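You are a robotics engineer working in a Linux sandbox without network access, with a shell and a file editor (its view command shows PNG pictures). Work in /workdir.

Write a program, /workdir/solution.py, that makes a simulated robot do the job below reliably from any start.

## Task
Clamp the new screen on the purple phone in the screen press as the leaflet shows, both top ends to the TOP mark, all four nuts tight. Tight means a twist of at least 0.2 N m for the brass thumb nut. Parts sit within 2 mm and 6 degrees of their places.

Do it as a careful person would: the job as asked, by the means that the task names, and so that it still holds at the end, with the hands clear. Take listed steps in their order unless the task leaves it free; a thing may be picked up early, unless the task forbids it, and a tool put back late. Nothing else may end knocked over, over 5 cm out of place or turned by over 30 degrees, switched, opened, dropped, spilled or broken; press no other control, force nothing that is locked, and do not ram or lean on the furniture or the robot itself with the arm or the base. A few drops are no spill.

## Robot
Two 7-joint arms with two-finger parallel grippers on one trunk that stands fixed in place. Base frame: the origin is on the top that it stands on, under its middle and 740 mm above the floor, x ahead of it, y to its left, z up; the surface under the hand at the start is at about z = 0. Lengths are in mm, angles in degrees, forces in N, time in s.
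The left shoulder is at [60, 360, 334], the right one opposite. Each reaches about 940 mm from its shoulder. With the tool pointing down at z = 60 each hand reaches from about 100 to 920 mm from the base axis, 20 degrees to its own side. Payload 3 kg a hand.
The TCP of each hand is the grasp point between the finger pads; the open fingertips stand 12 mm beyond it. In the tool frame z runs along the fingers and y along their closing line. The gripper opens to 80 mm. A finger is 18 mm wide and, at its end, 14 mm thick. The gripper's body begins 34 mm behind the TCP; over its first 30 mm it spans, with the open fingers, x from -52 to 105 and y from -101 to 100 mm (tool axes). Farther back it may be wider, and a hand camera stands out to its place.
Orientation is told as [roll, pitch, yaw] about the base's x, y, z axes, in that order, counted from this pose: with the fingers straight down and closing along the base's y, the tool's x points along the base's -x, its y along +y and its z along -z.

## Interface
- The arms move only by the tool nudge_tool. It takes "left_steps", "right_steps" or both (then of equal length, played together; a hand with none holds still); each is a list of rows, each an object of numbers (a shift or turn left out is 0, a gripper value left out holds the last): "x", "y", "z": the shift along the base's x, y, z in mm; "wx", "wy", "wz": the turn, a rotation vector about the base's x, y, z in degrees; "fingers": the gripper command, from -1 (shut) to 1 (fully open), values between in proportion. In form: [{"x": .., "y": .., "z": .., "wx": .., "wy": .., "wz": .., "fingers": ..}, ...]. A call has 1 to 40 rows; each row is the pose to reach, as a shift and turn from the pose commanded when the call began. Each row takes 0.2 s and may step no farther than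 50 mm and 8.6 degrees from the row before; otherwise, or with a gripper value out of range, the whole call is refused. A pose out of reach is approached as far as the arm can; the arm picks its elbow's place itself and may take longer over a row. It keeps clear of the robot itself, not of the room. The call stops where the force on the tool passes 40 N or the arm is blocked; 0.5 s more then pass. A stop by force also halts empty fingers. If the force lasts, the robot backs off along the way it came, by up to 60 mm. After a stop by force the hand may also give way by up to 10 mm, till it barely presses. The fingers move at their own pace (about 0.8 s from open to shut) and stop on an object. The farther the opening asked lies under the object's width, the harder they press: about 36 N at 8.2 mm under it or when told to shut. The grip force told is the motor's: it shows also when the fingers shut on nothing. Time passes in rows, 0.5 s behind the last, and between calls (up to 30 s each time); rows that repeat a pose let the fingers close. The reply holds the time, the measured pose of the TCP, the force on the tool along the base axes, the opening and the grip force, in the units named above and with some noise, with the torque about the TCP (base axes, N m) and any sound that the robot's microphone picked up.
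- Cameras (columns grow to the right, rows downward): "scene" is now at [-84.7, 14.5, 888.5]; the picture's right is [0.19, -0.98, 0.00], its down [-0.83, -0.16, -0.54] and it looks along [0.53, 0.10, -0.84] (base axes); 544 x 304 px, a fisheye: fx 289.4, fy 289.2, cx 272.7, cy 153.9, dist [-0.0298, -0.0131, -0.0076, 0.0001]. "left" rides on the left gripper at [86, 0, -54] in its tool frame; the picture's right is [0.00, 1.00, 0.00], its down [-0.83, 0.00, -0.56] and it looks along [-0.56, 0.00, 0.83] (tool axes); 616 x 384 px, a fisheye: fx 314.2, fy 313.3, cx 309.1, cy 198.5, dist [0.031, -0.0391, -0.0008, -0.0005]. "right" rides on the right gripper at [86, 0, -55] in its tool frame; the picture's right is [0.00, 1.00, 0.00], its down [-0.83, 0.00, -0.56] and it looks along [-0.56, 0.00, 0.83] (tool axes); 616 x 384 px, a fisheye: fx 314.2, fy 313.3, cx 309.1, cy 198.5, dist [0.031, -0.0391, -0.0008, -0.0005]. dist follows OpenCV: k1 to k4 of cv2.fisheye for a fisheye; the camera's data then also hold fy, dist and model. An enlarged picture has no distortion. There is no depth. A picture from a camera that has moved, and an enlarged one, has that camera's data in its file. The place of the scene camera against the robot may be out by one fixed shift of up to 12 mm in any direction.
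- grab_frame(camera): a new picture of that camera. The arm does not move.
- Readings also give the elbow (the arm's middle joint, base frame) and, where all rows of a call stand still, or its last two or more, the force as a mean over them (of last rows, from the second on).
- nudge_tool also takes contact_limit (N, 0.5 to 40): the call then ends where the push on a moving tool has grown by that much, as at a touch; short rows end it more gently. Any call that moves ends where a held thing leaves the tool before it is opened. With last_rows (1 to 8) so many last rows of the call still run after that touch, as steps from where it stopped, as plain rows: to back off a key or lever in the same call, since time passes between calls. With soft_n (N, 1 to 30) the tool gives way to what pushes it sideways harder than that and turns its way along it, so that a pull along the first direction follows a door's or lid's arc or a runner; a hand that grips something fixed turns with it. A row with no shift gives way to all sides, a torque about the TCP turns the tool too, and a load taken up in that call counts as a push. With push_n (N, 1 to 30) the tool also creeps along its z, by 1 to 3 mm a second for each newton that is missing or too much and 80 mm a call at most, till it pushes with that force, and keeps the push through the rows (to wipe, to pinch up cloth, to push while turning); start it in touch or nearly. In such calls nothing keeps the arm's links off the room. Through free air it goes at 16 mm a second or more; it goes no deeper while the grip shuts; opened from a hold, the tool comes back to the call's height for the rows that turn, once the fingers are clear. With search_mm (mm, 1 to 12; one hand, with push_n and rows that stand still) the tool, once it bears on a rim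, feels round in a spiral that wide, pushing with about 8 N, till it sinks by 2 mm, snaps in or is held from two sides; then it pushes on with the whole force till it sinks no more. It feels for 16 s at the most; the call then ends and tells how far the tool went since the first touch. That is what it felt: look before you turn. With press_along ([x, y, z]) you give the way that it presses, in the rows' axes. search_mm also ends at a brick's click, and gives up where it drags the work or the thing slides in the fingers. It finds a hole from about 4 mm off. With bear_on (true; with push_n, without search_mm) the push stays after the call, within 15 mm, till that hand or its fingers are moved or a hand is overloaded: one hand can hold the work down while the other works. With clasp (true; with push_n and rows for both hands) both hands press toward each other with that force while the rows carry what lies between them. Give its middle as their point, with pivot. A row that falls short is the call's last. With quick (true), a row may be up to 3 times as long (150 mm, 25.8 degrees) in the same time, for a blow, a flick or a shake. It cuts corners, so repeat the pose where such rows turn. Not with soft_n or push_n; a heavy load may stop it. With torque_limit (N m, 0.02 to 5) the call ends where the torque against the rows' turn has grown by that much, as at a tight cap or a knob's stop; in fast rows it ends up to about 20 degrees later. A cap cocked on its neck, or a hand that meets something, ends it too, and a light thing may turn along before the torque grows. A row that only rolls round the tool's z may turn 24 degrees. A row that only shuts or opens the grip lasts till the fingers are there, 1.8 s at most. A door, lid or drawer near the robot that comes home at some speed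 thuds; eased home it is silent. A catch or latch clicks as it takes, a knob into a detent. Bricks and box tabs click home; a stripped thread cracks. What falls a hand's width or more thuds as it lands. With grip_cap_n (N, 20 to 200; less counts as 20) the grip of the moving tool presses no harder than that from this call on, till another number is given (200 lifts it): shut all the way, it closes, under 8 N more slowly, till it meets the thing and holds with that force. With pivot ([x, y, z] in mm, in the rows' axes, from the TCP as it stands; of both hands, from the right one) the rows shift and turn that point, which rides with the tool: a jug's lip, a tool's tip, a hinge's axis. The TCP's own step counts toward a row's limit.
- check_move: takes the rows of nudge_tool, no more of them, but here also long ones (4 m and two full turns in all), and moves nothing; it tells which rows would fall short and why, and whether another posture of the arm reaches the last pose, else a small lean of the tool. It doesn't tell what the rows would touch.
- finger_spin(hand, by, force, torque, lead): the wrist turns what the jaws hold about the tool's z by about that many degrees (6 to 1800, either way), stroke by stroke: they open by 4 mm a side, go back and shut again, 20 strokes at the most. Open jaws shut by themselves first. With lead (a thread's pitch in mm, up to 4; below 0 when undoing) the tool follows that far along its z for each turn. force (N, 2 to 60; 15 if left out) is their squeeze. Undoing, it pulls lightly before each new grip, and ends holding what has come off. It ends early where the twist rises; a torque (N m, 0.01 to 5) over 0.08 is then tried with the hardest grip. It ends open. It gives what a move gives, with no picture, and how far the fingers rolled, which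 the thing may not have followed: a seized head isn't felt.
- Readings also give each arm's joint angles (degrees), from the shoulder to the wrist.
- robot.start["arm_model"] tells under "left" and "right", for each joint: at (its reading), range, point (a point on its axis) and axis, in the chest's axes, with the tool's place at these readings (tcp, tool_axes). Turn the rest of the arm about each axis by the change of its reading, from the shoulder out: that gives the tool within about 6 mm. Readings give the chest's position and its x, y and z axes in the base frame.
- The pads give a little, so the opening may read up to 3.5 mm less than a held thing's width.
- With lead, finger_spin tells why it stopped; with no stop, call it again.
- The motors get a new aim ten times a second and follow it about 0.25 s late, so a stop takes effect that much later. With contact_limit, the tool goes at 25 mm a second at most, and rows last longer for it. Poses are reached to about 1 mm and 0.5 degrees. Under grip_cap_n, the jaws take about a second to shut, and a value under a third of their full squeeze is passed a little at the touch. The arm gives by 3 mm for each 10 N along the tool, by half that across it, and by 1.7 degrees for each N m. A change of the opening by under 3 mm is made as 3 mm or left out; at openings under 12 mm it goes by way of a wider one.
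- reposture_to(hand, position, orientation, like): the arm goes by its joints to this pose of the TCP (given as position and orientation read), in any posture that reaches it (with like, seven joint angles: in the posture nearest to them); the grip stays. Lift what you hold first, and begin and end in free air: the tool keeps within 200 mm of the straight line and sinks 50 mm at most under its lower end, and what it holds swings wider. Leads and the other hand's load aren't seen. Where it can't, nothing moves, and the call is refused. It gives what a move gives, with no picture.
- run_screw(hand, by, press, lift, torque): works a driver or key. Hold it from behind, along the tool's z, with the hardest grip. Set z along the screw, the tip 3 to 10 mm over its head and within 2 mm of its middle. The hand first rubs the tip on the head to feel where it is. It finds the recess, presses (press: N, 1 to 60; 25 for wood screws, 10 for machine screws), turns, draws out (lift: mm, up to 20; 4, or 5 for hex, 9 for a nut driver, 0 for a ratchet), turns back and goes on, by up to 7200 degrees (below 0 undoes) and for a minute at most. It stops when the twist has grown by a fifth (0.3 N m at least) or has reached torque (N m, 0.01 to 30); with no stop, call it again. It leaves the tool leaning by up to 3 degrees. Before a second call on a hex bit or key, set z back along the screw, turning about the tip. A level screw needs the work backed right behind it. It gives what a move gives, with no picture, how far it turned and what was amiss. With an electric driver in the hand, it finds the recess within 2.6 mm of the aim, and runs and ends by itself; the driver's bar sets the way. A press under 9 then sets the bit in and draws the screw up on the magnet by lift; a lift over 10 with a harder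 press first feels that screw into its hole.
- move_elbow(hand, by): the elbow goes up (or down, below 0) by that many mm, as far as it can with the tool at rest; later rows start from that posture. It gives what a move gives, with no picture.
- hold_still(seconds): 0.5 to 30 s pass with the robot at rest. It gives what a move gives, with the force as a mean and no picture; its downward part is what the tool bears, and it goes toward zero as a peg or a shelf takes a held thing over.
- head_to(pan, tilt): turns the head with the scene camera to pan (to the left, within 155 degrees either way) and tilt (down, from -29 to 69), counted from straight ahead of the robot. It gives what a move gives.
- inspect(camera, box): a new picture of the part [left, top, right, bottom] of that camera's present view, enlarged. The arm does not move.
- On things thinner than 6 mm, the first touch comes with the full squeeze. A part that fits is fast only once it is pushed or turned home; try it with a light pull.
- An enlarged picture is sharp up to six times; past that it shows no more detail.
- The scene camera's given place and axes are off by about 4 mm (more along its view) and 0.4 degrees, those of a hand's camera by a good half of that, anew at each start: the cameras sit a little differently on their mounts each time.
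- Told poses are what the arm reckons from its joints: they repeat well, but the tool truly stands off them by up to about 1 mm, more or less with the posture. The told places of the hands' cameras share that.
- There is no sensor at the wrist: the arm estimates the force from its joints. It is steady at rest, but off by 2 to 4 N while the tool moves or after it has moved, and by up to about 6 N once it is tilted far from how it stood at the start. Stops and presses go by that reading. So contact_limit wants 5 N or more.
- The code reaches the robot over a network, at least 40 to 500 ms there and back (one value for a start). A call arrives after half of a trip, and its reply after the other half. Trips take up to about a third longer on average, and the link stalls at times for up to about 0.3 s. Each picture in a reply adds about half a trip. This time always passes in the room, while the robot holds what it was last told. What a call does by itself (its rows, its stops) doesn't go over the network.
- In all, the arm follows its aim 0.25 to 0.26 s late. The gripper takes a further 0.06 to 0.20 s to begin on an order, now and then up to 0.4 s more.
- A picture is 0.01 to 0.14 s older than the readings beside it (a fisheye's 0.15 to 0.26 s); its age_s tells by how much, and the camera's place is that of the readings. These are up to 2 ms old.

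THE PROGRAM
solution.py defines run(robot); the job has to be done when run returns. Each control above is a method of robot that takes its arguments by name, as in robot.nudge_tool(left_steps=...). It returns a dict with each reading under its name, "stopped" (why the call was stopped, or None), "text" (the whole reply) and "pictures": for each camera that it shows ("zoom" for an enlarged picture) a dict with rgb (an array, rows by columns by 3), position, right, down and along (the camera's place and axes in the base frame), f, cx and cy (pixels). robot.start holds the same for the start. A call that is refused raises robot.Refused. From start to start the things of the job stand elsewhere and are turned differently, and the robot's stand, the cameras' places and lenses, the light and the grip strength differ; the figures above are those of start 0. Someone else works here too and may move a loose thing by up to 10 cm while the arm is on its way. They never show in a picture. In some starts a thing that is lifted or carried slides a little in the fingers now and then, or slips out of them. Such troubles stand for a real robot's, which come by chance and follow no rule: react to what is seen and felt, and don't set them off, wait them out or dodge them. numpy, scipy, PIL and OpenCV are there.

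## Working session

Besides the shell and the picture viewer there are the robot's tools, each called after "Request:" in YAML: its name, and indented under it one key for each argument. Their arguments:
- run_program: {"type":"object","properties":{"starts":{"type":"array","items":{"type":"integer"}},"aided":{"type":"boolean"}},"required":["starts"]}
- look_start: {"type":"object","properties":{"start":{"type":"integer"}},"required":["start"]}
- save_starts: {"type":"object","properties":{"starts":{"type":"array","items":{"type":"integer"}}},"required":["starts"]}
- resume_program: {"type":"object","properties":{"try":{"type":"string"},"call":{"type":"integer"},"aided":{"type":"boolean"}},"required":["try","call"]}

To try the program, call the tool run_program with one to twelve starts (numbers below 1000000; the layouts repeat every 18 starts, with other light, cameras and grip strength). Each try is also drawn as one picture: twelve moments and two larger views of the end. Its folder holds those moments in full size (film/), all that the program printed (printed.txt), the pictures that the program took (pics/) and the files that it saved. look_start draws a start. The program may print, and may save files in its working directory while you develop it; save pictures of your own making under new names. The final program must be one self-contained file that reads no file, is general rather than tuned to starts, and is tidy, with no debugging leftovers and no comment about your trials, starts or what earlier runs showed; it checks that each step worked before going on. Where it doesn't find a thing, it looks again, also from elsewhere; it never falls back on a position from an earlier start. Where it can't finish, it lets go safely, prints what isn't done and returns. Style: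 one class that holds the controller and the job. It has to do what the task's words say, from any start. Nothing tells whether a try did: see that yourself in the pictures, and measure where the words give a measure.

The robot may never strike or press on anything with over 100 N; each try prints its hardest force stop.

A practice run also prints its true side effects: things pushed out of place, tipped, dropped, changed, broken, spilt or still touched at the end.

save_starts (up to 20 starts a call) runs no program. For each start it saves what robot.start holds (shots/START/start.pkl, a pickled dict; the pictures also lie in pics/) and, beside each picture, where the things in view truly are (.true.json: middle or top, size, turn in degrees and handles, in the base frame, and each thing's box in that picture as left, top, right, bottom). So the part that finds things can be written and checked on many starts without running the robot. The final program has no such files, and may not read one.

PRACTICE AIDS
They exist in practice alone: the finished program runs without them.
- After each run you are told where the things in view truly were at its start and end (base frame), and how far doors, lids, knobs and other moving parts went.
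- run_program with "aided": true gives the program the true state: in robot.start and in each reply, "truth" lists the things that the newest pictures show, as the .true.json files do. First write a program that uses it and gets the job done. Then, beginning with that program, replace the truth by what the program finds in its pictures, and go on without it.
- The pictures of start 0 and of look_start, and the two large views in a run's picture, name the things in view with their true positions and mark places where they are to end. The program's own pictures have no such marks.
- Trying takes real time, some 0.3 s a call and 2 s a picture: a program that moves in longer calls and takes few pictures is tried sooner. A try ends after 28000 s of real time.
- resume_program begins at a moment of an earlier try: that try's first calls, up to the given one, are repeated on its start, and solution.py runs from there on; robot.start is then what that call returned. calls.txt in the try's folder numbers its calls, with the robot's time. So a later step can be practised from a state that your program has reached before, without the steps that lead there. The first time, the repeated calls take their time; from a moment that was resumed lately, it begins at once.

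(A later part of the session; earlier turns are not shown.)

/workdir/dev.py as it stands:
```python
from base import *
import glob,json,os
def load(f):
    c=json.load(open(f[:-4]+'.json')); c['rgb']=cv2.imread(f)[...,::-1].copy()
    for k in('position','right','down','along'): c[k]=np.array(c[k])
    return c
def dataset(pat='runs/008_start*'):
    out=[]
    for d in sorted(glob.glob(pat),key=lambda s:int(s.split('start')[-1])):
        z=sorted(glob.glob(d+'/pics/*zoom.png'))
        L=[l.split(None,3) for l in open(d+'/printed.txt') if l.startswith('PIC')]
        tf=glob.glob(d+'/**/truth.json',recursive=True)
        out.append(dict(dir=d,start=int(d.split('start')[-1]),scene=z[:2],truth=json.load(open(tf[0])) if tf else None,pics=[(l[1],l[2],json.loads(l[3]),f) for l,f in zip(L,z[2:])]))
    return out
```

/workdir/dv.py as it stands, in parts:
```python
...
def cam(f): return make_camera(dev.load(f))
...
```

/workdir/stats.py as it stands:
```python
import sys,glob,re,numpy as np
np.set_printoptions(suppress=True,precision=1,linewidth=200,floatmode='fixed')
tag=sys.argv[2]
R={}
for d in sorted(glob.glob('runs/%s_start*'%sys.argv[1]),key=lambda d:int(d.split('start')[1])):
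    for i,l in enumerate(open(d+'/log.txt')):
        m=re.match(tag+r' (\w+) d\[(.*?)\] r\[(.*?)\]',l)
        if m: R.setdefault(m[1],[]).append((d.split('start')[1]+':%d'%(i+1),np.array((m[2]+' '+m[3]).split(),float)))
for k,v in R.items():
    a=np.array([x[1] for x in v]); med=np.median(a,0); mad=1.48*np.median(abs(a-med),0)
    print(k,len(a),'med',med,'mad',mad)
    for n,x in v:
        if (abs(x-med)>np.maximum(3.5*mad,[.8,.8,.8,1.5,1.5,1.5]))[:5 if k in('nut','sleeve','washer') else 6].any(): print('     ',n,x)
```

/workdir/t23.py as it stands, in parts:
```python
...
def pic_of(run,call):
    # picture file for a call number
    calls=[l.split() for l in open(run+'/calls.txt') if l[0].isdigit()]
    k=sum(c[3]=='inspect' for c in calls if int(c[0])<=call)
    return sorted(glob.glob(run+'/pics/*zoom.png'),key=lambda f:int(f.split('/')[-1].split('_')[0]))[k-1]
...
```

```bash
cd /workdir && sed -n 681,998p job.py; cat devtail.py; cat build.py; cat mk.py; cat st.py; cat t23.py; cat pv.py; cat summ.py
```

```text
        pose, _ = fit([part.camera, camera], kind, part.pose, 3.5, (3, 3, 3, free, free, free), hiding)
        if fit([camera], kind, pose, 1.5, (1, 1, .3, .1, .1, .3), hiding)[1] < 0.45:
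            raise RuntimeError('the %s has moved' % kind)
        part.pose = on_floor(part.camera, kind, pose, self.floors(kind, True, place_of(pose)), 2.5)
        return part.pose

    def pick(self, plan):
        part, pose = plan.part, plan.part.pose @ plan.grasp
        top = max(height_span(part.kind, part.pose)[1] + 6, TRAVEL_FLOOR) + TIP + 3 - pose[2, 3]
        self.travel(backed(pose, top / -pose[2, 2] + 8), grip_width(part.kind, plan.grasp) + 2 * JAW_GAP, [backed(pose, top)])
        pose = self.sight_again(part) @ plan.grasp
        overlap = height_span(part.kind, part.pose)[1] - apply(pose, (0, 0, TIP))[2]
        if self.feel_down(pose, 2) > max(2, overlap - 8.5):
            self.snags += [box((-7, 7), side * (self.opening() / 2 + np.array([3, 12])), (TIP, TIP + 2), 0, self.tool()) for side in (-1, 1)]
            raise RuntimeError('a finger met something beside the ' + part.kind)
        self.snags = []
        self.set_fingers(0, grip_cap_n=22 if part.kind in ('screen', 'pad') else 200)
        self.held, self.grasp = part, inverse(part.pose) @ self.tool()
        self.check_grip()
        in_press = distance(press_solids(self.press)[0], place_of(part.pose) * (1, 1, 0)) < 1
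        self.glide(raised(pose, max(top + 10, in_press * (BED_TOP + STUD_TOP + 8 - height_span(part.kind, part.pose)[0]))), 10)

    def grips(self):
        return -5 < self.opening() - grip_width(self.held.kind, self.grasp) < 2

    def check_grip(self):
        if not self.grips():
            raise RuntimeError('the %s is not in the fingers' % self.held.kind)

    def sight_in_hand(self, camera):
        """Measures how the held part sits in the fingers."""
        kind, frame = {'pad': 'squeezed pad'}.get(self.held.kind, self.held.kind), self.tool() @ DOWN
        camera, fingers = posed(camera, inverse(frame) @ camera.pose), finger_solids(DOWN, self.opening())
        expected, rolls = DOWN @ inverse(self.grasp), (0, -8, 8) if kind == 'washer' else (0,)  # only a washer may sit askew
        poses = [moved(expected, UP * z, (roll, pitch, 0)) for z in (0, -3, 3) for pitch in (0, -4, 4, -9, 9, -16, 16) for roll in rolls]
        pose, score = fit([camera], kind, expected, 2, (4, 2, 3, .2, .4 if kind in ROUND else 3, 1), fingers)
        slid, better = locate(camera, kind, poses, 12, (4, 2, 3, max(1, *rolls), 6, 1), fingers)
        if max(score, better) < SEEN:
            raise RuntimeError('the %s is not to be seen in the fingers' % kind)
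        if better > score + 0.08:
            pose = moved(slid, rotation=-rotation_between(expected, slid) * (1, 0, 0))
        if kind in ROUND:  # its distance is the least sure: within that doubt it is taken not to have slid sideways
            sight = unit(place_of(pose) - place_of(camera.pose))
            pose = moved(pose, sight * np.clip((expected[0, 3] - pose[0, 3]) / sight[0], -2.5, 2.5))
        self.grasp = inverse(pose) @ DOWN

    def look_ahead(self):
        """A picture of what lies at the fingers and before them."""
        return self.zoom(self.hand, apply(self.tool(), (0, 0, 25)), 110)

    def sight_press(self, camera, reach=30):
        """The press, as this picture shows it; where it has moved, the records follow."""
        known, hiding = self.press_seen_by[self.hand], finger_solids(self.tool(), self.opening())
        if self.held:
            hiding.append(part_solid(self.held.kind, self.tool() @ inverse(self.grasp)))
        press, score = fit([camera], 'press', known, 2.5, (1.5, 1.5, 1, .2, .2, .4), hiding + self.seated_solids())
        if score < 0.6:
            poses = [moved(known, rotation=UP * yaw) for yaw in np.arange(-10, 11) * reach / 30]
            found, _ = locate(camera, 'press', poses, reach, (5, 5, 1, .2, .2, 2), hiding)
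            loads = [(found @ inverse(known) @ pose, *shape) for pose, *shape in self.seated_solids()]
            press, score = max((press, score), fit([camera], 'press', found, 2, (2, 2, 1, .2, .2, 1), hiding + loads),
                               key=lambda result: result[1])
        if score < 0.45:
            self.press_lost = True
            raise RuntimeError('the press is not where it was')
        self.press_lost = False
        change = moved(levelled(press), UP * (known - press)[2, 3]) @ inverse(known)
        if np.abs(change @ known @ shift(52, 38) - known @ shift(52, 38))[:2, 3].max() > 1.5 or np.abs(press - known)[:2, 3].max() > 1.5:
            self.press = change @ self.press
            self.press_seen_by = {hand: change @ pose for hand, pose in self.press_seen_by.items()}
            for part in self.parts:
                part.pose = change @ part.pose if part.seated else part.pose
        return press

    def seat_part(self, seat):
        """Lowers the held part to its seat."""
        kind = self.held.kind
        underside = seat[2, 3] - SIZE[kind][2] / 2
        entry = max((STUD_TOP if kind in BORE else GUIDE_TOP) - underside, 0)
        goal = self.press_seen_by[self.hand] @ seat @ self.grasp
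        above = raised(goal, STUD_TOP + 12 - underside)
        self.travel(above, then=self.between(above, raised(goal, entry + 12), 10))
        for _ in range(4):
            self.check_grip()
            camera = self.look_ahead()
            self.sight_in_hand(camera if kind not in ROUND else self.zoom(self.hand, apply(self.tool(), (0, 0, 10)), 30))
            target = self.sight_press(camera) @ seat
            self.unsure = True
            self.play([raised(target @ self.grasp, entry + 12)])
            if self.lower(target):
                return
            self.glide(raised(self.aim[self.hand], (target @ self.grasp - self.tool())[2, 3] + entry + 12), 10)
        raise RuntimeError('the %s does not go down to its seat' % kind)

    def lower(self, target):
        """Feels the held part down to its seat; returns whether it is home."""
        kind, goal = self.held.kind, target @ self.grasp
        home = goal[2, 3] + max(overhang(kind, self.grasp, target), 0)  # the fingertips may land first
        for attempt in range(4):
            self.feel_down(moved(goal, UP * (home - goal[2, 3] - 1.5)), 1.5, 12 if attempt else 8)
            self.check_grip()
            gap = self.tool()[2, 3] - home
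            rise = self.rise_of_top_end() if kind in MARKINGS else 0
            if abs(rise) > 2:  # that end is caught on the guides
                goal = moved(goal, -np.sign(rise) * 1.1 * target[:3, 0] * (attempt % 2 == 0))
                self.play([moved(goal, UP * (self.tool()[2, 3] - goal[2, 3] + 2))])
                continue
            if gap < (1.6 if kind in BORE else 2.5):
                return True
            self.follow([self.aim[self.hand]], push_n=8, search_mm=3 if kind in BORE else 2, press_along=[0, 0, -1])
            self.aim[self.hand] = self.tool()
            goal = moved(goal, (*(self.tool() - goal)[:2, 3], 0))
            if kind in BORE and self.tool()[2, 3] < home + 2.3:
                return True
            if self.tool()[2, 3] > home + gap - 1.5:
                break
        return False

    def rise_of_top_end(self):
        """How much higher the held part's top end is than its other end."""
        self.sight_in_hand(self.zoom(self.hand, apply(self.tool(), (0, 0, 12)), 110))
        return (self.tool() @ inverse(self.grasp))[2, 0] * SIZE[self.held.kind][0]

    def set_down(self, target):
        goal = target @ self.grasp
        top = TRAVEL_FLOOR + 10
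        self.travel(raised(goal, top), then=self.between(raised(goal, top), raised(goal, 14), 10))
        self.feel_down(raised(goal, -1), 1.5, 6)
        self.let_go()

    def let_go(self):
        self.set_fingers(grip_width(self.held.kind, self.grasp) + 2 * JAW_GAP)
        self.held.pose, self.held = self.tool() @ inverse(self.grasp), None
        self.back_out()

    def back_out(self):
        clear = backed(self.aim[self.hand], 25)
        self.play(self.between(self.aim[self.hand], clear, 7) + self.between(clear, raised(clear, max(95 - clear[2, 3], 1)), 15))

    def unwind(self):
        """Rolls the open hand back from near the end of the wrist's range."""
        excess = HANDS[self.hand] * (self.reading[self.hand + '_joint angles'][6] + 45)
        if abs(excess) > 90:
            self.play([self.aim[self.hand] @ turn(z=roll) for roll in np.linspace(0, 0.6 * excess, 14)[1:]])

    def spin(self, seat, height):
        """Turns the nut between the fingers, which stands that high over its seat; returns whether it has become tight."""
        for _ in range(6):
            if not self.held:
                place = apply(self.sight_press(self.look_ahead()) @ seat, (0, 0, height + NUT_GRIP))
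                self.feel_down(tool_pose(place, yaw_and_lean(self.tool())[0]), 2)
            self.held = None
            reply = self.call('finger_spin', hand=self.hand, by=720, force=15, torque=TORQUE, lead=PITCH)
            self.aim[self.hand] = self.tool()
            if self.opening() < SIZE['nut'][0] + 2 * JAW_GAP:
                self.set_fingers(SIZE['nut'][0] + 3 * JAW_GAP)
            self.unwind()
            height = max(height - reply.get('fingers rolled', 0) / 360 * PITCH, 0)
            if reply['stopped']:
                break
        self.back_out()
        return 'torque asked' in (reply['stopped'] or '')

    def sight_seat(self, kind, seat, others, aside=0):
        """How a part lies against its seat (None where there is none), past the other seated parts."""
        like = moved(self.tool(), rotation=UP * aside)
        camera = self.look_at(place_of(self.press @ seat), 85 if kind in ROUND else 115, 110, like)
        target = self.sight_press(camera) @ seat
        if kind in ROUND:
            camera = self.zoom(self.hand, place_of(target), 50)
        hiding = press_solids(self.press)[1:] + [part_solid(part.kind, part.pose) for part in others]
        pose, score = max((fit([camera], kind, raised(target, z), 2.5, (2, 2, 2, 3, 3, 3), hiding)
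                           for z in ((0, 3, 6) if kind == 'nut' else (0,))), key=lambda result: result[1])
        if score * min(1, 0.3 + colour_share(camera, kind, pose, hiding)) > SURE:
            return inverse(target) @ top_end_first(camera, kind, pose)

    def confirm(self, kind, seat, aside=0):
        """Looks whether a part sits in a seat, and enters it in the list if so."""
        error = self.sight_seat(kind, seat, [part for part in self.parts if part.seated], aside)
        if error is None or angle(error[:3, 2], UP) > 5 or abs(heading(error[:3, 0])) > 3.5:
            return False
        if np.linalg.norm(error[:2, 3]) > (1.4 if kind == 'pad' else 2.5) or not -2.5 < error[2, 3] < 3 + THREAD_RUN * (kind == 'nut'):
            return False
        pose = self.press @ seat
        self.parts = [part for part in self.parts if part.kind != kind or np.linalg.norm((part.pose - pose)[:2, 3]) > 13]
        self.parts.append(SimpleNamespace(kind=kind, pose=pose, score=1, seated=True, camera=None))
        self.unsure = False
        return True

    def fetch(self, kind, seat):
        """Picks up a part of a kind; returns the plan for it."""
        if not self.loose(kind):
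            self.search(kind)
        parts = [part for part in self.loose(kind) if np.linalg.norm((part.pose - self.press @ seat)[:2, 3]) < 20] or self.loose(kind)
        plans = [plan for part in parts for plan in itertools.islice(self.direct_plans(part, seat), 1)]
        plans = plans or [plan for part in parts for plan in itertools.islice(self.staging_plans(part), 1)]
        plan = min(plans, key=lambda plan: plan.cost - 3 * plan.part.score, default=None)
        part = plan.part if plan else max(parts, key=lambda part: part.score)
        hand = plan.hand if plan else self.easier_hand(place_of(part.pose) + 100 * UP)
        for _ in range(3):
            self.use_calibrated(hand)
            part = self.examine(part, plan and plan.part.pose @ plan.grasp)
            plan = next((plan for plan in itertools.islice(self.plans_for(part, seat), 30)
                         if plan.hand != hand or self.feasible(plan)), None)
            if not plan:
                break
            if plan.hand == hand:
                self.pick(plan)
                return plan
            hand = plan.hand
        self.snags = []
        raise RuntimeError('there is no way to take the ' + kind)

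    def install(self, kind, seat):
        """Takes a part one stage on; returns whether it is in its seat now."""
        if self.unsure and self.hand and self.confirm(kind, seat, 90):
            return True
        self.unsure = False
        plan = self.fetch(kind, seat)
        if not plan.direct:
            self.set_down(plan.target)
            return False
        seat = inverse(self.press) @ plan.target
        self.seat_part(raised(seat, THREAD_RUN * (kind == 'nut')))
        if kind == 'nut' and plan.grasp[2, 2] < -0.98:
            plan.part.pose = plan.target
            self.spin(seat, THREAD_RUN)
        else:
            self.let_go()
        if not self.confirm(kind, seat):
            raise RuntimeError('the %s is not seen to sit in its place' % kind)
        return True

    def tighten(self, seat):
        """Tries a nut once more; returns whether it is down and tight."""
        place = place_of(self.press @ seat)
        others = [part for part in self.parts if part.seated and np.linalg.norm(place_of(part.pose) - place) > 1]
        self.use_calibrated(self.easier_hand(place + NUT_GRIP * UP, True))
        before = self.sight_seat('nut', seat, others)
        if before is None:
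            raise RuntimeError('a nut is not to be seen on its stud')
        height = before[2, 3] * (before[2, 3] > 1.5)
        over = tool_pose(apply(self.press_seen_by[self.hand] @ seat, (0, 0, 30 + NUT_GRIP)))
        over = moved(over, rotation=UP * self.arm_bearing(self.hand, over)[1])
        self.travel(over, 40, [raised(over, -10)])
        return self.spin(seat, height) and height == 0

    def look_for_dropped(self, part):
        """Finds a part that has left the fingers at about its listed pose."""
        kind, place = part.kind, place_of(part.pose)
        self.forget(part)
        place[2] = self.floors(kind, True, place)[-1] + 5
        camera = self.look_at(place, 150, 150, self.tool())
        self.take_stock(camera, place, 190)
        yaws, occluders = heading(part.pose[:3, 0]) + np.arange(-30, 31, 5), self.occluders(True)
        for offset in sorted(itertools.product((-50, 0, 50), (-50, 0, 50), [0]), key=np.linalg.norm):
            if len(self.loose(kind)) == self.wanted(kind):
                break
            pose, score = find_part(camera, kind, place + offset, 27, yaws, self.floors(kind, True, place + offset), occluders)
            if score > 0.75:
                self.note(kind, pose, score, camera)

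    def recover(self):
        """Empties the hand after a mishap and brings it up."""
        if self.hand is None:
            return
        self.aim[self.hand], dropped = self.tool(), None
        if self.held and not self.grips():
            dropped, self.held = self.held, None
            dropped.pose = self.tool() @ inverse(self.grasp)
            self.set_fingers(self.opening() + 2 * JAW_GAP)
        start = self.tool()
        for clear in (raised(start, max(125 - start[2, 3], 5)), backed(start, 50), moved(start, (30, 0, 50))):
            if self.in_reach(self.between(start, clear, 8)):
                self.glide(clear, 8)
                break
        if dropped:
            self.unsure |= distance(press_solids(self.press)[0], place_of(dropped.pose) * (1, 1, 0)) < 20
            self.look_for_dropped(dropped)
        elif self.held:
            plans = self.plans(self.held, [(0, self.grasp, self.free_places(self.held, np.eye(4)))], hands=[self.hand])
            plan = next(filter(self.feasible, itertools.islice(plans, 10)), None)
            self.set_down(plan.target if plan and self.held.kind not in MARKINGS else self.held.pose)
        if self.press_lost:
            self.sight_press(self.look_at(place_of(self.press), 200, 200), 110)

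    def persist(self, action, *arguments):
        """Repeats an action till it reports success; returns whether it did."""
        troubled = False
        for _ in range(TRIES):
            try:
                if troubled:
                    self.recover()
                troubled = False
                if action(*arguments):
                    return True
            except (RuntimeError, self.robot.Refused) as trouble:
                print(trouble)
                troubled = True
        return False

    def agenda(self):
        return ([('find the press and the parts', self.get_bearings)]
                + [('fit the ' + kind, self.install, kind, seat) for kind, seat in STEPS]
                + [('tighten the nut', self.tighten, seat) for kind, seat in STEPS if kind == 'nut'])

    def run(self):
        agenda = self.agenda()
        while agenda and self.persist(*agenda[0][1:]):
            agenda.pop(0)
        for action in [self.recover] * bool(agenda) + [self.park]:
            self.persist(lambda: action() or True)
        undone = ['%s (%d)' % (task, len(list(items))) for task, items in itertools.groupby(item[0] for item in agenda)]
        print('Not done: ' + ', '.join(undone) if undone else 'The screen is clamped and all four nuts are tight.')


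def run(robot):
    ScreenClamping(robot).run()
import sys, time as _t, pickle as _pk, traceback as _tb
np.set_printoptions(suppress=True,precision=2,linewidth=200)
_print=print
def print(*a,**k):
    if 'file' not in k:
        _print('PRINT',*a,file=_LOG,flush=True)
        if not str(a[0]).startswith(('Not','The','calls')): return
    _print(*[str(x)[:70] for x in a] if 'file' not in k else a,**k)
_LOG=open('log.txt','w')
def log(*a): print(*a,file=_LOG,flush=True)
def desc(p): return '%s yaw %.1f tilt %.1f'%(place_of(p),heading(p[:3,0]),angle(p[:3,2],UP))
def tdesc(p): y,l=yaw_and_lean(p); return '%s yaw %.1f lean %s'%(place_of(p),y,l[:2])
def err(a,b): return 'd%s r%s'%(place_of(a)-place_of(b),rotation_between(b,a))
_N={'calls':0,'pics':0}
C=ScreenClamping
def wrapm(name,before=None,after=None):
    f=getattr(C,name)
    def g(self,*a,**k):
        if before: before(self,*a,**k)
        t=_t.process_time()
        r=f(self,*a,**k)
        if after: after(self,r,_t.process_time()-t,*a,**k)
        return r
    setattr(C,name,g)
_P={}
def _watch(s):
    for t in s.reading.get('truth',[]):
        if 'press base' in t['name'] or 'phone body' in t['name'] and t['centre'][2]==21:
            c=np.array(t['centre'][:2])
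            if np.abs(c-_P.setdefault('c',c)).max()>1.5: log('PRINT-ish PRESS MOVED',_P['c'],c); _P['c']=c
def _call(self,r,dt,control,**k):
    _N['calls']+=1; h=self.hand
    if control in('inspect','grab_frame'):
        _N['pics']+=1; _watch(self); log('   #%d %s %s'%(_N['calls'],control,k)); return
    if h and h+'_position' in r:
        o={a:b for a,b in k.items() if 'steps' not in a and control in('nudge_tool',)}
        log('   #%d t%.0f %s %s %s p%s o%s F%s w%.1f g%.0f el%s q7=%.0f q4=%.0f q3=%.0f%s'%(_N['calls'],r['time'],control,h[0],o or '',r[h+'_position'],r[h+'_orientation'],r[h+'_ft_force'],r[h+'_grip_width'],r[h+'_grasp_force'],[round(v) for v in r[h+'_elbow']],r[h+'_joint angles'][6],r[h+'_joint angles'][3],r[h+'_joint angles'][2],' STOP '+r['stopped'].replace('the force on the tool','F')[:90] if r['stopped'] else ''))
        extra=[l for l in r['text'].split('\n') if not l.startswith(('time','left_','right_','chest','head pan'))]
        extra=[l for l in extra if "joints allow" not in l and not l.startswith(('stops so far','stopped in row'))]
        if extra: log('      TEXT',extra)
wrapm('call',after=_call)
def _reach(self,r,dt,poses):
    _N['calls']+=1
    if not r: log('   #%d out of reach'%_N['calls'],tdesc(poses[-1]),self.robot_text)
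_cm=None
def _truth(self,kind,place):
    T=[t for t in self.reading.get('truth',[]) if {'phone':'body'}.get(kind,kind) in t['name'].split()[-1]]
    if not T: return ''
    t=min(T,key=lambda t:np.linalg.norm(np.array(t['centre'])-place)); return ' TRUE %s yaw %s tilt %s'%(t['centre'],t['yaw'],t['tilt'])
wrapm('in_reach',after=_reach)
wrapm('calibrate',after=lambda s,r,dt,h:log('CAL',h,err(s.mount_error[h],np.eye(4)),desc(s.press_seen_by[h]),'%.1fs'%dt))
wrapm('take_stock',after=lambda s,r,dt,*a:log('STOCK %.1fs'%dt,*['\n     %s %s %.2f'%(p.kind,desc(p.pose),p.score)+_truth(s,p.kind,place_of(p.pose)) for p in r]))
wrapm('feasible',after=lambda s,ok,dt,r:log('PLAN',ok,r.part.kind,'direct' if r.direct else 'staging',r.hand,'cost %.2f pick %s put %s'%(r.cost,tdesc(r.part.pose@r.grasp),tdesc(r.target@r.grasp))))
_G={}
wrapm('sight_in_hand',before=lambda s,c:_G.update(g=s.grasp),after=lambda s,r,dt,c:log('INHAND',s.held.kind,err(DOWN@inverse(s.grasp),DOWN@inverse(_G['g'])),'now',desc(DOWN@inverse(s.grasp))))
wrapm('sight_press',after=lambda s,r,dt,c,*a:log('PRESS',err(r,s.press_seen_by[s.hand])))
wrapm('feel_down',after=lambda s,r,dt,g,*a,**k:log('FELT',err(s.tool(),g)))
_fit=fit
def fit(cams,kind,pose,reach,spread,occ=()):
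    r=_fit(cams,kind,pose,reach,spread,occ)
    import sys
    who=sys._getframe(1).f_code.co_name
    if who not in('locate','sight_seat'): log('  fit',who,kind,'%.2f'%r[1],err(r[0],pose))
    return r
def _save(self,tag):
    st={k:v for k,v in vars(self).items() if k not in('robot','reading')}
    st['lens']={n:SimpleNamespace(**{**vars(c),'image':np.zeros(c.image.shape[:2]+(0,))}) for n,c in self.lens.items()}
    for p in st['parts']: p.camera=None
    _pk.dump(st,open('state_%d.pkl'%_N['calls'],'wb')); log('=====',tag,'call',_N['calls'])
wrapm('persist',before=lambda s,a,*r:_save(s,'%s %s'%(a.__name__,[x if isinstance(x,str) else x[:2,3] for x in r])))
wrapm('recover',before=lambda s:_save(s,'recover'))
wrapm('sight_seat',after=lambda s,r,dt,k,*a:log('SEAT',k,None if r is None else err(r,np.eye(4))))
wrapm('note',after=lambda s,r,dt,k,p,sc,c:sys._getframe(2).f_code.co_name=='look_for_dropped' and log('DROPPED',k,desc(p),sc,_truth(s,k,place_of(p))))
class _Robot:
    def __init__(s,r): s._r=r; s.start=r.start; s.Refused=r.Refused
    def __getattr__(s,n):
        f=getattr(s._r,n)
        if n!='check_move': return f
        def g(**k):
            r=f(**k); C.robot_text=r['text'][:250]; return r
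        return g
RESUME=None
SKIP=0
_agenda=C.agenda
C.agenda=lambda s:_agenda(s)[SKIP:]
def job(j): j.run()
def run(robot):
    robot=_Robot(robot); t0=_t.time()
    try:
        if RESUME:
            j=C.__new__(C); vars(j).update(_pk.loads(RESUME)); j.robot,j.reading=robot,dict(robot.start)
        else: j=C(robot)
        job(j)
    except Exception:
        log(_tb.format_exc()); _print(_tb.format_exc()[-150:])
    print('calls',_N,'cpu %.0f real %.0f'%(_t.process_time(),_t.time()-t0))
import sys
def body(f): return ''.join(l for l in open(f) if not l.startswith(('from geo import','from vis import')))
s=open('geo.py').read().rstrip()+'\n\n\n'+body('vis.py').rstrip()+'\n\n\n'+body('job.py')
for f in sys.argv[1:]: s+='\n\n'+open(f).read()
open('solution.py','w').write(s)
compile(s,'solution.py','exec'); print(len(s.splitlines()),'lines')
import sys,subprocess
# mk.py state.pkl : dev build that resumes from a saved state
open('_res.py','w').write('RESUME=%r\n'%open(sys.argv[1],'rb').read())
subprocess.run(['python','build.py','devtail.py','exp.py','_res.py'])
from job import *
import pickle,time
np.set_printoptions(suppress=True,precision=2,linewidth=170)
def desc(p): return '%s yaw %.1f tilt %.1f'%(place_of(p),heading(p[:3,0]),angle(p[:3,2],UP))
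def tdesc(p): y,l=yaw_and_lean(p); return '%s yaw %.1f lean %s'%(place_of(p),y,l[:2])
def state(f):
    j=ScreenClamping.__new__(ScreenClamping); vars(j).update(pickle.load(open(f,'rb')))
    for k,v in dict(mat=j.press,barred={'left':[],'right':[]},press_lost=False).items():
        if not hasattr(j,k): setattr(j,k,v)
    return j
def show(j,part,seat,n=2):
    t=time.process_time()
    for p in itertools.islice(j.plans_for(part,seat),n):
        print('    ',p.hand,'direct' if p.direct else 'stage','%.2f'%p.cost,'pick',tdesc(part.pose@p.grasp),'put',tdesc(p.target@p.grasp),'' if p.direct else 'tilt %.0f'%angle(p.target[:3,2],UP),'%.1fs'%(time.process_time()-t))
    print('     done %.1fs'%(time.process_time()-t))
_state=state
def state(f):
    j=_state(f)
    if not hasattr(j,'ribs'):
        j.ribs=[b for s in j.stands for b in ([s] if s[1][0]<20 else [box((a-3.5,a+3.5),(-24,24),(-5,5),0,s[0]) for a in (-39.5,39.5)])]
        j.snags=[]; j.unsure=j.upset
    return j
from st import *
from dv import *
import re,vis
def pic_of(run,call):
    # picture file for a call number
    calls=[l.split() for l in open(run+'/calls.txt') if l[0].isdigit()]
    k=sum(c[3]=='inspect' for c in calls if int(c[0])<=call)
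    return sorted(glob.glob(run+'/pics/*zoom.png'),key=lambda f:int(f.split('/')[-1].split('_')[0]))[k-1]
if __name__=='__main__':
    run='runs/020_start3'
    j=state(run+'/state_93.pkl')
    c=cam(pic_of(run,86)); c=posed(c,c.pose@j.mount_error['right'])
    L=[l for l in open(run+'/log.txt') if '#85 ' in l][0]
    p,o=[eval(x) for x in re.search(r'p(\[.*?\]) o(\[.*?\])',L).groups()]
    tool=tool_pose(p,o[2],o[1],o[0]); fr=tool@DOWN
    pose=fr@shift(-0.4,-0.2,-9.4)
    im=draw(c,[('pad',pose)],finger_solids(tool,48)); cv2.imwrite('v/a.png',cv2.resize(im,None,fx=2,fy=2,interpolation=cv2.INTER_CUBIC))
from t23 import *
import sys
# pv.py run call call ... : tile the pictures of those calls
run='runs/'+sys.argv[1]; ims=[]
for n in sys.argv[2:]:
    c=cam(pic_of(run,int(n))); im=np.clip(c.image[...,::-1]*(110/c.image.mean()),0,255).astype(np.uint8); im=cv2.resize(im,(500,500)); cv2.putText(im,n,(5,20),0,.7,(0,0,255),2); ims.append(im)
while len(ims)>3 and len(ims)%3: ims.append(ims[0]*0)
cv2.imwrite('v/a.png',np.vstack([np.hstack(ims[i:i+3]) for i in range(0,len(ims),3)]))
import sys,glob,re
for d in sorted(glob.glob('runs/%s_start*'%sys.argv[1]),key=lambda d:int(d.split('start')[1])):
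    try: L=open(d+'/log.txt').read().split('\n')
    except Exception: print(d,'no log'); continue
    step='';out=[]
    for i,l in enumerate(L):
        if l.startswith('=====') and 'recover' not in l and 'lambda' not in l: step=re.sub(r"array|[\[\]\(\)' ]|install|\.",'',l[6:].replace(' call ','@'))
        if l.startswith('PRINT') and 'calls' not in l or 'Error' in l: out.append('  L%d %s: %s'%(i+1,step,l[6:100].replace('; the commanded pose','|').split('|')[0]))
    print(d.split('/')[1]); 
    prev=None
    for o in out:
        k=o.split(': ',1)[1]
        if k!=prev: print(o)
        prev=k
```

```bash
cd /workdir && sed -n 735,800p runs/022_start6/log.txt | cut -c1-260; cat dv.py; cat rep.py
```

```text
  fit sight_press press 0.30 d[0.02 0.11 0.02] r[ 0.01  0.01 -0.18]
PRESS d[-1.09  0.28  0.51] r[ 0.03  0.02 -0.1 ]
   #483 t1181 nudge_tool l {'contact_limit': 8} p[259.5, 21.9, 67.0] o[0.0, 0.0, 163.9] F[-0.5, 0.1, 0.5] w37.6 g0 el[212, 296, 616] q7=-104 q4=154 q3=49
FELT d[-0.97 -0.39  0.15] r[ 0.  0. -0.]
   #484 t1193 finger_spin l  p[260.7, 23.6, 66.6] o[-0.1, 0.0, 152.7] F[0.1, 1.5, -2.1] w37.6 g0 el[217, 301, 614] q7=-114 q4=153 q3=51 STOP the twist at the wrist rose to the torque asked for
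      TEXT ['fingers rolled: 2.0', 'strokes: 2', 'stopped: the twist at the wrist rose to the torque asked for']
   #485 t1195 nudge_tool l  p[260.2, 24.1, 94.9] o[-0.2, 0.0, 152.7] F[-0.9, 0.2, -1.9] w37.6 g0 el[185, 313, 632] q7=-122 q4=156 q3=65
   #487 t1198 nudge_tool l  p[260.7, 22.7, 142.6] o[-0.1, 0.2, 149.9] F[-0.9, -0.1, -0.9] w80.0 g0 el[167, 359, 643] q7=-128 q4=156 q3=102
   #488 inspect {'camera': 'left', 'box': [119, 0, 503, 384]}
  fit sight_press press 0.83 d[-1.45  0.65  0.15] r[ 0.01  0.04 -0.1 ]
PRESS d[0.   0.   0.15] r[0.01 0.04 0.  ]
   #489 inspect {'camera': 'left', 'box': [215, 89, 409, 282]}
  fit <genexpr> nut 0.92 d[ 0.1  -0.15  0.46] r[-0.34 -0.41  0.02]
  fit <genexpr> nut 0.92 d[ 0.24 -0.26 -2.27] r[-0.49 -0.49  0.01]
  fit <genexpr> nut 0.25 d[-0.18  0.02 -1.25] r[ 0.86 -1.36 -0.1 ]
SEAT nut d[-0.26 -0.24  0.73] r[-0.49  0.48  0.01]
===== install ['nut', array([38., 52.])] call 489
   #491 t1201 nudge_tool l  p[280.4, 25.2, 137.3] o[-0.1, -0.1, -178.7] F[-0.4, -0.4, 0.0] w80.0 g0 el[144, 333, 648] q7=-108 q4=156 q3=101
   #492 t1203 nudge_tool l  p[303.9, 27.7, 129.5] o[-0.1, -0.1, -139.9] F[-0.8, 1.1, -0.6] w80.0 g0 el[86, 272, 648] q7=-95 q4=154 q3=99
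   #493 t1205 nudge_tool l  p[343.5, 32.5, 119.7] o[0.1, -0.1, -77.7] F[-1.4, -0.4, -1.0] w80.0 g0 el[43, 206, 621] q7=-56 q4=148 q3=109
   #494 t1209 nudge_tool l  p[400.9, 39.4, 102.8] o[0.1, 0.2, 14.9] F[-2.4, 0.5, -0.2] w80.0 g0 el[18, 124, 556] q7=17 q4=138 q3=110
   #495 inspect {'camera': 'left', 'box': [200, 65, 420, 286]}
STOCK 0.0s
   #497 t1211 nudge_tool l  p[401.1, 39.1, 198.2] o[0.1, 0.2, 14.9] F[-0.9, 0.4, -1.3] w80.0 g0 el[-17, 164, 584] q7=23 q4=139 q3=88
   #498 inspect {'camera': 'left', 'box': [127, 0, 493, 365]}
STOCK 0.9s 
     nut [401.02  39.75   7.76] yaw -127.0 tilt 0.0 0.95 TRUE [400.0, 41.0, 11.0] yaw -17.0 tilt 0
PRINT the nut is not where it was
===== recover call 498
   #500 t1214 nudge_tool l  p[401.0, 39.2, 202.9] o[0.1, 0.2, 14.9] F[-1.9, -0.9, -1.3] w80.0 g0 el[-18, 166, 585] q7=24 q4=139 q3=87
   #502 t1217 nudge_tool l  p[401.2, 40.1, 102.1] o[-0.1, -0.3, 15.2] F[-1.4, -0.2, -0.2] w80.0 g0 el[19, 125, 557] q7=17 q4=139 q3=110
   #503 inspect {'camera': 'left', 'box': [200, 63, 422, 285]}
STOCK 0.0s
   #505 t1220 nudge_tool l  p[401.4, 39.9, 197.9] o[-0.1, -0.3, 15.3] F[-1.3, -0.6, -0.6] w80.0 g0 el[-14, 169, 588] q7=24 q4=139 q3=88
   #506 inspect {'camera': 'left', 'box': [127, 0, 494, 366]}
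STOCK 1.1s 
     nut [400.83  39.83   7.92] yaw 81.5 tilt 0.0 0.93 TRUE [400.0, 41.0, 11.0] yaw -17.0 tilt 0
PRINT the nut is not where it was
===== recover call 506
   #508 t1223 nudge_tool l  p[401.1, 39.8, 203.0] o[-0.1, -0.3, 15.3] F[-1.4, 0.8, -0.1] w80.0 g0 el[-16, 170, 589] q7=25 q4=139 q3=87
   #510 t1226 nudge_tool l  p[400.5, 39.5, 102.8] o[-0.2, 0.1, 14.9] F[-0.1, 1.1, 0.1] w80.0 g0 el[23, 128, 561] q7=17 q4=139 q3=110
   #511 inspect {'camera': 'left', 'box': [202, 65, 422, 286]}
STOCK 0.0s
   #513 t1228 nudge_tool l  p[400.7, 39.8, 197.5] o[-0.2, 0.2, 14.8] F[-0.5, 1.1, -0.4] w80.0 g0 el[-10, 173, 592] q7=24 q4=139 q3=88
   #514 inspect {'camera': 'left', 'box': [128, 0, 494, 366]}
STOCK 0.8s 
     nut [401.24  39.6    7.59] yaw 170.1 tilt 0.0 0.95 TRUE [400.0, 41.0, 11.0] yaw -17.0 tilt 0
PRINT the nut is not where it was
===== recover call 514
   #516 t1232 nudge_tool l  p[400.6, 40.0, 202.7] o[-0.2, 0.1, 14.8] F[-0.8, 0.9, -0.7] w80.0 g0 el[-12, 174, 593] q7=25 q4=139 q3=87
   #518 t1234 nudge_tool l  p[400.8, 39.4, 102.6] o[-0.1, -0.1, 14.9] F[0.1, 0.7, -1.1] w80.0 g0 el[26, 130, 564] q7=18 q4=139 q3=111
   #519 inspect {'camera': 'left', 'box': [201, 65, 422, 285]}
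STOCK 0.0s
   #521 t1237 nudge_tool l  p[400.9, 39.7, 197.9] o[-0.1, -0.2, 14.9] F[-0.9, 0.7, -0.1] w80.0 g0 el[-10, 173, 592] q7=25 q4=139 q3=88
   #522 inspect {'camera': 'left', 'box': [128, 0, 493, 365]}
STOCK 0.8s 
     nut [401.3   39.95   7.54] yaw -156.9 tilt 0.0 0.96 TRUE [400.0, 41.0, 11.0] yaw -17.0 tilt 0
PRINT the nut is not where it was
===== recover call 522
   #524 t1240 nudge_tool l  p[400.7, 39.7, 203.0] o[-0.1, -0.2, 14.9] F[1.8, 0.0, -0.8] w80.0 g0 el[-12, 175, 593] q7=25 q4=139 q3=87
   #526 t1242 nudge_tool l  p[401.3, 39.6, 102.6] o[0.1, -0.1, 14.9] F[-1.3, 0.8, -2.4] w80.0 g0 el[30, 133, 567] q7=19 q4=139 q3=112
   #527 inspect {'camera': 'left', 'box': [201, 64, 422, 285]}
STOCK 0.0s
   #529 t1245 nudge_tool l  p[401.3, 40.0, 197.5] o[0.1, -0.1, 14.9] F[-1.6, 0.0, -0.7] w80.0 g0 el[-6, 177, 596] q7=26 q4=139 q3=88
   #530 inspect {'camera': 'left', 'box': [127, 0, 493, 366]}
STOCK 0.8s 
from vis import *
import dev,glob,json,time
np.set_printoptions(suppress=True,precision=2,linewidth=170)
def cam(f): return make_camera(dev.load(f))
def draw(c,items,occ=()):
    im=np.clip(c.image[...,::-1]*(110/c.image.mean()),0,255).astype(np.uint8).copy()
    for kind,pose in items:
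        P,T=visible_edges(kind,pose,place_of(c.pose),occ)
        for u in project(c,apply(pose,P)):
            if abs(u).max()<5000: cv2.circle(im,tuple((u*16).astype(int)),20,(0,255,0),-1,cv2.LINE_AA,4)
    return im
def desc(p): return '%s yaw %.1f tilt %.1f'%(place_of(p),heading(p[:3,0]),angle(p[:3,2],UP))
class F:
    def __init__(s,n): s.n=n; s.s=open(n).read()
    def __call__(s,a,b,n=1):
        assert s.s.count(a)==n,(s.s.count(a),a); s.s=s.s.replace(a,b); s.w()
    def between(s,a,b,new):
        assert s.s.count(a)==1,(s.s.count(a),a)
        i=s.s.index(a); j=s.s.index(b,i+1) if b else len(s.s); s.s=s.s[:i]+new+s.s[j:]; s.w()
    def w(s): open(s.n,'w').write(s.s)
```

```bash
cd /workdir && python pv.py 022_start6 495 498 && python stats.py 022 SEAT
```

```text
phone 12 med [ 0.2  0.2  0.2 -0.0 -0.3  0.0] mad [0.3 0.1 0.2 0.1 0.1 0.1]
screen 11 med [ 0.0  0.3 -0.6 -0.0  0.2 -0.0] mad [0.1 0.1 0.1 0.3 0.1 0.0]
pad 11 med [ 0.2 -0.4  0.7 -0.1  0.5  0.1] mad [0.2 0.1 0.1 0.2 0.1 0.2]
sleeve 44 med [ 0.0  0.0  0.4 -0.0  0.1  0.0] mad [0.5 0.3 0.4 0.1 0.1 0.0]
      11:262 [ 0.6  0.7 -1.0 -0.0  0.3  0.0]
bar 22 med [ 0.0  0.1 -0.4  0.0 -0.2  0.0] mad [0.6 0.4 0.3 0.3 0.9 0.1]
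washer 43 med [-0.0 -0.2  0.3  0.1  0.1  0.0] mad [0.3 0.4 0.2 0.2 0.2 0.0]
nut 84 med [ 0.0 -0.0  0.8  0.1 -0.2  0.0] mad [0.3 0.3 0.6 0.6 0.5 0.0]
      4:808 [-0.0 -0.1  4.3 -0.6 -0.6  0.0]
      4:936 [-0.1  0.2  4.6 -1.1 -0.2 -0.0]
      7:830 [-0.1 -0.9  0.9 -0.6 -1.0  0.0]
      8:639 [ 1.0 -0.2  2.3  0.1 -1.8  0.0]
      8:798 [0.3 1.0 1.9 1.5 0.6 0.1]
      9:690 [-0.1  0.1  4.3  0.5 -0.8  0.0]
      9:821 [ 0.3  0.1  4.5  0.6 -0.4 -0.0]
      10:735 [ 0.8 -1.3  0.6  0.2  0.1  0.0]
      11:916 [-0.1 -0.2  3.0 -0.8 -0.4  0.0]
      12:732 [ 0.2  0.1  4.6  0.7 -0.6  0.0]
      12:881 [-0.2 -1.5  5.3 -0.8  0.9 -0.1]
      16:724 [-0.3 -0.1  4.1  0.4 -0.1 -0.0]
      16:858 [-0.5  0.2  3.8  0.3 -0.3 -0.0]
```

View /workdir/v/a.png

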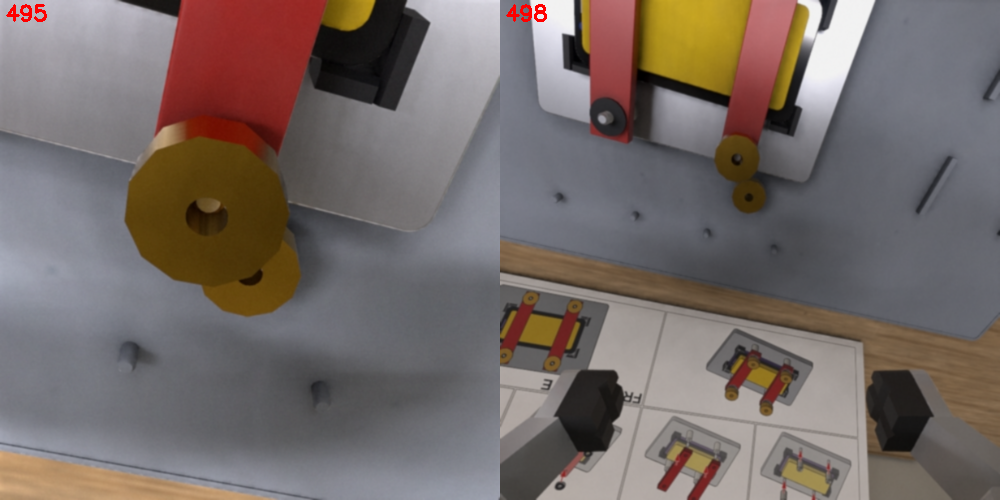

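```bash
cd /workdir && for s in 4:793 7:746 9:674 11:761 12:717 16:709 16:786; do r=${s%:*}; l=${s#*:}; echo == $r; sed -n $((l-9)),$((l+1))p runs/022_start$r/log.txt | cut -c1-200; done
```

```text
== 4
   #537 t1073 nudge_tool r  p[210.1, 74.0, 86.6] o[0.0, 0.0, 165.0] F[2.3, -0.1, 0.0] w23.6 g23 el[168, -235, 616] q7=-76 q4=144 q3=34
   #538 t1076 nudge_tool r {'contact_limit': 8} p[209.9, 74.0, 71.4] o[0.0, -0.1, 164.9] F[0.9, -1.6, 3.9] w23.6 g23 el[177, -226, 608] q7=-74 q4=143 q3=31 STOP stopped in row 12 (right hand): F chang
FELT d[-0.22  0.06  1.71] r[ 0.08 -0.05  0.07]
   #539 t1118 finger_spin r  p[210.2, 73.9, 70.0] o[0.0, 0.1, -15.5] F[2.6, 1.8, 1.4] w37.6 g0 el[100, -195, 613] q7=81 q4=145 q3=-8
      TEXT ['fingers rolled: 720.0', 'strokes: 5']
   #540 t1121 nudge_tool r  p[210.5, 74.2, 69.8] o[0.1, 0.1, 60.1] F[1.7, 1.9, 0.4] w37.6 g0 el[128, -205, 613] q7=15 q4=144 q3=7
   #541 inspect {'camera': 'right', 'box': [116, 0, 500, 384]}
  fit sight_press press 0.32 d[-0.09  0.37 -0.57] r[ 0.05 -0.01  0.04]
  fit sight_press press 0.34 d[-0.53 -0.74  0.03] r[ 0.07  0.01 -0.77]
PRINT the press is not where it was
===== recover call 541
== 7
  fit sight_press press 0.45 d[-0.02  0.13  0.04] r[ 0.02 -0.02 -0.02]
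PRESS d[-0.07 -0.98 -0.21] r[ 0.02 -0.06 -0.04]
   #502 t1077 nudge_tool r {'contact_limit': 8} p[260.7, -28.8, 70.2] o[0.2, 0.0, 56.7] F[0.1, 0.8, 0.8] w37.6 g0 el[120, -242, 632] q7=-3 q4=158 q3=-8
FELT d[-0.72 -0.55  0.15] r[ 0.11  0.17 -0.  ]
   #503 t1130 finger_spin r  p[260.2, -26.1, 67.2] o[-0.4, 0.1, 56.5] F[-0.2, -1.0, 0.7] w38.8 g0 el[121, -238, 631] q7=-0 q4=157 q3=-8
      TEXT ['fingers rolled: 720.0', 'strokes: 6']
   #504 inspect {'camera': 'right', 'box': [117, 0, 501, 384]}
  fit sight_press press 0.45 d[-0.04 -0.26 -0.25] r[ 0.06 -0.02  0.02]
  fit sight_press press 0.41 d[0.04 0.72 0.09] r[ 0.01  0.03 -0.12]
PRINT the press is not where it was
===== recover call 504
== 9
   #440 t924 nudge_tool r  p[260.2, -26.4, 85.2] o[0.0, -0.1, 0.4] F[1.6, -0.4, 0.9] w23.8 g28 el[130, -266, 639] q7=63 q4=158 q3=15
   #441 t927 nudge_tool r {'contact_limit': 8} p[260.0, -26.6, 70.6] o[-0.1, -0.1, 0.4] F[-1.4, 0.2, 1.8] w23.8 g28 el[143, -255, 632] q7=66 q4=157 q3=13 STOP stopped in row 12 (right hand): F changed
FELT d[-0.57  0.34  1.59] r[-0.17  0.02  0.28]
   #442 t976 finger_spin r  p[261.0, -26.6, 68.4] o[-0.4, 0.2, -0.2] F[-0.3, -0.2, 0.3] w37.7 g0 el[145, -253, 631] q7=66 q4=157 q3=13
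      TEXT ['fingers rolled: 720.0', 'strokes: 5']
   #443 t980 nudge_tool r  p[261.1, -26.9, 68.7] o[-0.1, 0.4, 66.6] F[0.3, -1.4, 1.1] w37.7 g0 el[159, -263, 630] q7=6 q4=156 q3=24
   #444 inspect {'camera': 'right', 'box': [117, 0, 501, 384]}
  fit sight_press press 0.43 d[-0.37  0.52  0.03] r[-0.03 -0.1   0.15]
  fit sight_press press 0.30 d[-0.08  0.39  0.56] r[0.02 0.03 0.01]
PRINT the press is not where it was
===== recover call 444
== 11
  fit sight_press press 0.45 d[-0.01 -0.39  0.01] r[-0.07  0.06 -0.03]
PRESS d[ 0.    0.   -0.73] r[-0.16  0.14 -0.  ]
   #516 t1114 nudge_tool r {'contact_limit': 8} p[210.4, 75.5, 69.2] o[0.1, 0.0, 73.8] F[-1.1, 1.4, -1.7] w36.8 g0 el[134, -206, 612] q7=3 q4=144 q3=10
FELT d[ 0.13 -0.02 -0.39] r[0.03 0.1  0.  ]
   #517 t1166 finger_spin r  p[210.5, 74.4, 67.2] o[-0.6, -0.1, 73.6] F[-1.4, 0.9, -1.2] w39.5 g0 el[122, -200, 612] q7=1 q4=144 q3=3
      TEXT ['fingers rolled: 720.0', 'strokes: 6']
   #518 inspect {'camera': 'right', 'box': [117, 0, 501, 384]}
  fit sight_press press 0.43 d[ 0.17 -1.21 -0.04] r[-0.02 -0.04 -0.03]
  fit sight_press press 0.16 d[-0.63  0.12 -0.17] r[-0.01  0.01 -0.13]
PRINT the press is not where it was
===== recover call 518
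== 12
   #475 t1038 nudge_tool r  p[210.3, 74.6, 86.6] o[-0.1, 0.5, -165.1] F[2.0, -1.8, 0.3] w24.9 g44 el[106, -212, 621] q7=-125 q4=145 q3=-3
   #476 t1041 nudge_tool r {'contact_limit': 8} p[209.7, 74.2, 71.6] o[0.0, 0.4, -165.1] F[1.3, -0.4, 0.8] w24.9 g44 el[110, -200, 614] q7=-125 q4=145 q3=-3 STOP stopped in row 12 (right hand): F chan
FELT d[-0.2  -0.35  1.41] r[ 0.03 -0.19  0.03]
   #477 t1084 finger_spin r  p[210.0, 74.5, 69.3] o[-0.4, -0.4, 14.1] F[1.9, 0.1, 0.8] w39.7 g0 el[107, -197, 613] q7=56 q4=144 q3=-4
      TEXT ['fingers rolled: 720.0', 'strokes: 5']
   #478 t1088 nudge_tool r  p[210.1, 74.4, 69.3] o[-0.5, 0.2, 74.5] F[-0.9, 0.7, 0.7] w39.7 g0 el[130, -205, 613] q7=2 q4=144 q3=8
   #479 inspect {'camera': 'right', 'box': [117, 0, 501, 384]}
  fit sight_press press 0.34 d[-0.73  0.77  0.23] r[ 0.04 -0.01  0.22]
  fit sight_press press 0.40 d[-0.42 -0.25  0.33] r[ 0.03 -0.02  0.32]
PRINT the press is not where it was
===== recover call 479
== 16
   #461 t935 nudge_tool r  p[261.2, 73.2, 86.3] o[-0.1, 0.0, 14.5] F[0.2, 0.2, -2.4] w25.2 g23 el[142, -216, 615] q7=55 q4=141 q3=8
   #462 t938 nudge_tool r {'contact_limit': 8} p[260.5, 74.0, 71.3] o[-0.1, 0.0, 14.5] F[-0.7, 0.7, 0.2] w25.2 g23 el[148, -206, 608] q7=56 q4=141 q3=7 STOP stopped in row 12 (right hand): F changed b
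FELT d[0.03 0.39 1.35] r[-0.    0.13 -0.01]
   #463 t989 finger_spin r  p[260.1, 74.0, 69.5] o[-1.0, -0.3, 14.3] F[-1.4, 1.1, 0.8] w39.5 g0 el[121, -191, 607] q7=48 q4=141 q3=-7
      TEXT ['fingers rolled: 720.0', 'strokes: 6']
   #464 t993 nudge_tool r  p[260.1, 74.0, 69.7] o[-0.9, 0.6, 70.3] F[-2.2, 0.1, 0.0] w39.5 g0 el[142, -201, 607] q7=-0 q4=141 q3=4
   #465 inspect {'camera': 'right', 'box': [116, 0, 500, 384]}
  fit sight_press press 0.36 d[-0.74  0.49 -0.24] r[ 0.04 -0.05 -0.  ]
  fit sight_press press 0.37 d[0.09 0.03 0.11] r[ 0.05 -0.06 -0.01]
PRINT the press is not where it was
===== recover call 465
== 16
   #504 t1198 nudge_tool r {'contact_limit': 8} p[362.9, -7.7, 67.3] o[-0.1, 0.0, 51.7] F[-2.2, -0.4, 0.0] w37.8 g0 el[178, -232, 611] q7=-0 q4=144 q3=3
FELT d[-0.25 -0.62  0.43] r[-0.06 -0.08 -0.  ]
   #505 t1212 finger_spin r  p[360.3, -5.8, 67.1] o[0.0, 0.0, 23.3] F[-0.1, 0.4, -0.5] w37.8 g0 el[170, -225, 611] q7=25 q4=144 q3=-2 STOP the twist at the wrist rose to the torque asked for
      TEXT ['fingers rolled: 11.0', 'strokes: 2', 'stopped: the twist at the wrist rose to the torque asked for']
   #506 t1214 nudge_tool r  p[360.8, -5.3, 94.8] o[0.0, 0.0, 23.3] F[-1.6, -1.7, -1.3] w37.8 g0 el[156, -243, 623] q7=26 q4=144 q3=-2
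   #508 t1215 nudge_tool r  p[363.3, -7.0, 143.0] o[0.0, -0.1, 30.0] F[-0.2, -1.1, -0.3] w79.8 g0 el[133, -274, 641] q7=19 q4=144 q3=-1
   #509 inspect {'camera': 'right', 'box': [116, 0, 500, 384]}
  fit sight_press press 0.40 d[-0.18 -0.27  0.16] r[-0.01 -0.03  0.04]
  fit sight_press press 0.26 d[ 0.36  0.27 -0.31] r[-0.02 -0.01 -0.07]
PRINT the press is not where it was
===== recover call 509
```

```bash
cd /workdir && cat > t34.py <<'E'
from t23 import *
import sys
ims=[]
for run,call in (('4',541),('7',504),('9',444),('12',479),('16',465),('16',509)):
    c=cam(pic_of('runs/022_start'+run,call)); im=np.clip(c.image[...,::-1]*(110/c.image.mean()),0,255).astype(np.uint8); ims.append(cv2.resize(im,(480,480)))
cv2.imwrite('v/a.png',np.vstack([np.hstack(ims[:3]),np.hstack(ims[3:])]))
E
python t34.py
```

```text
(no output)
```

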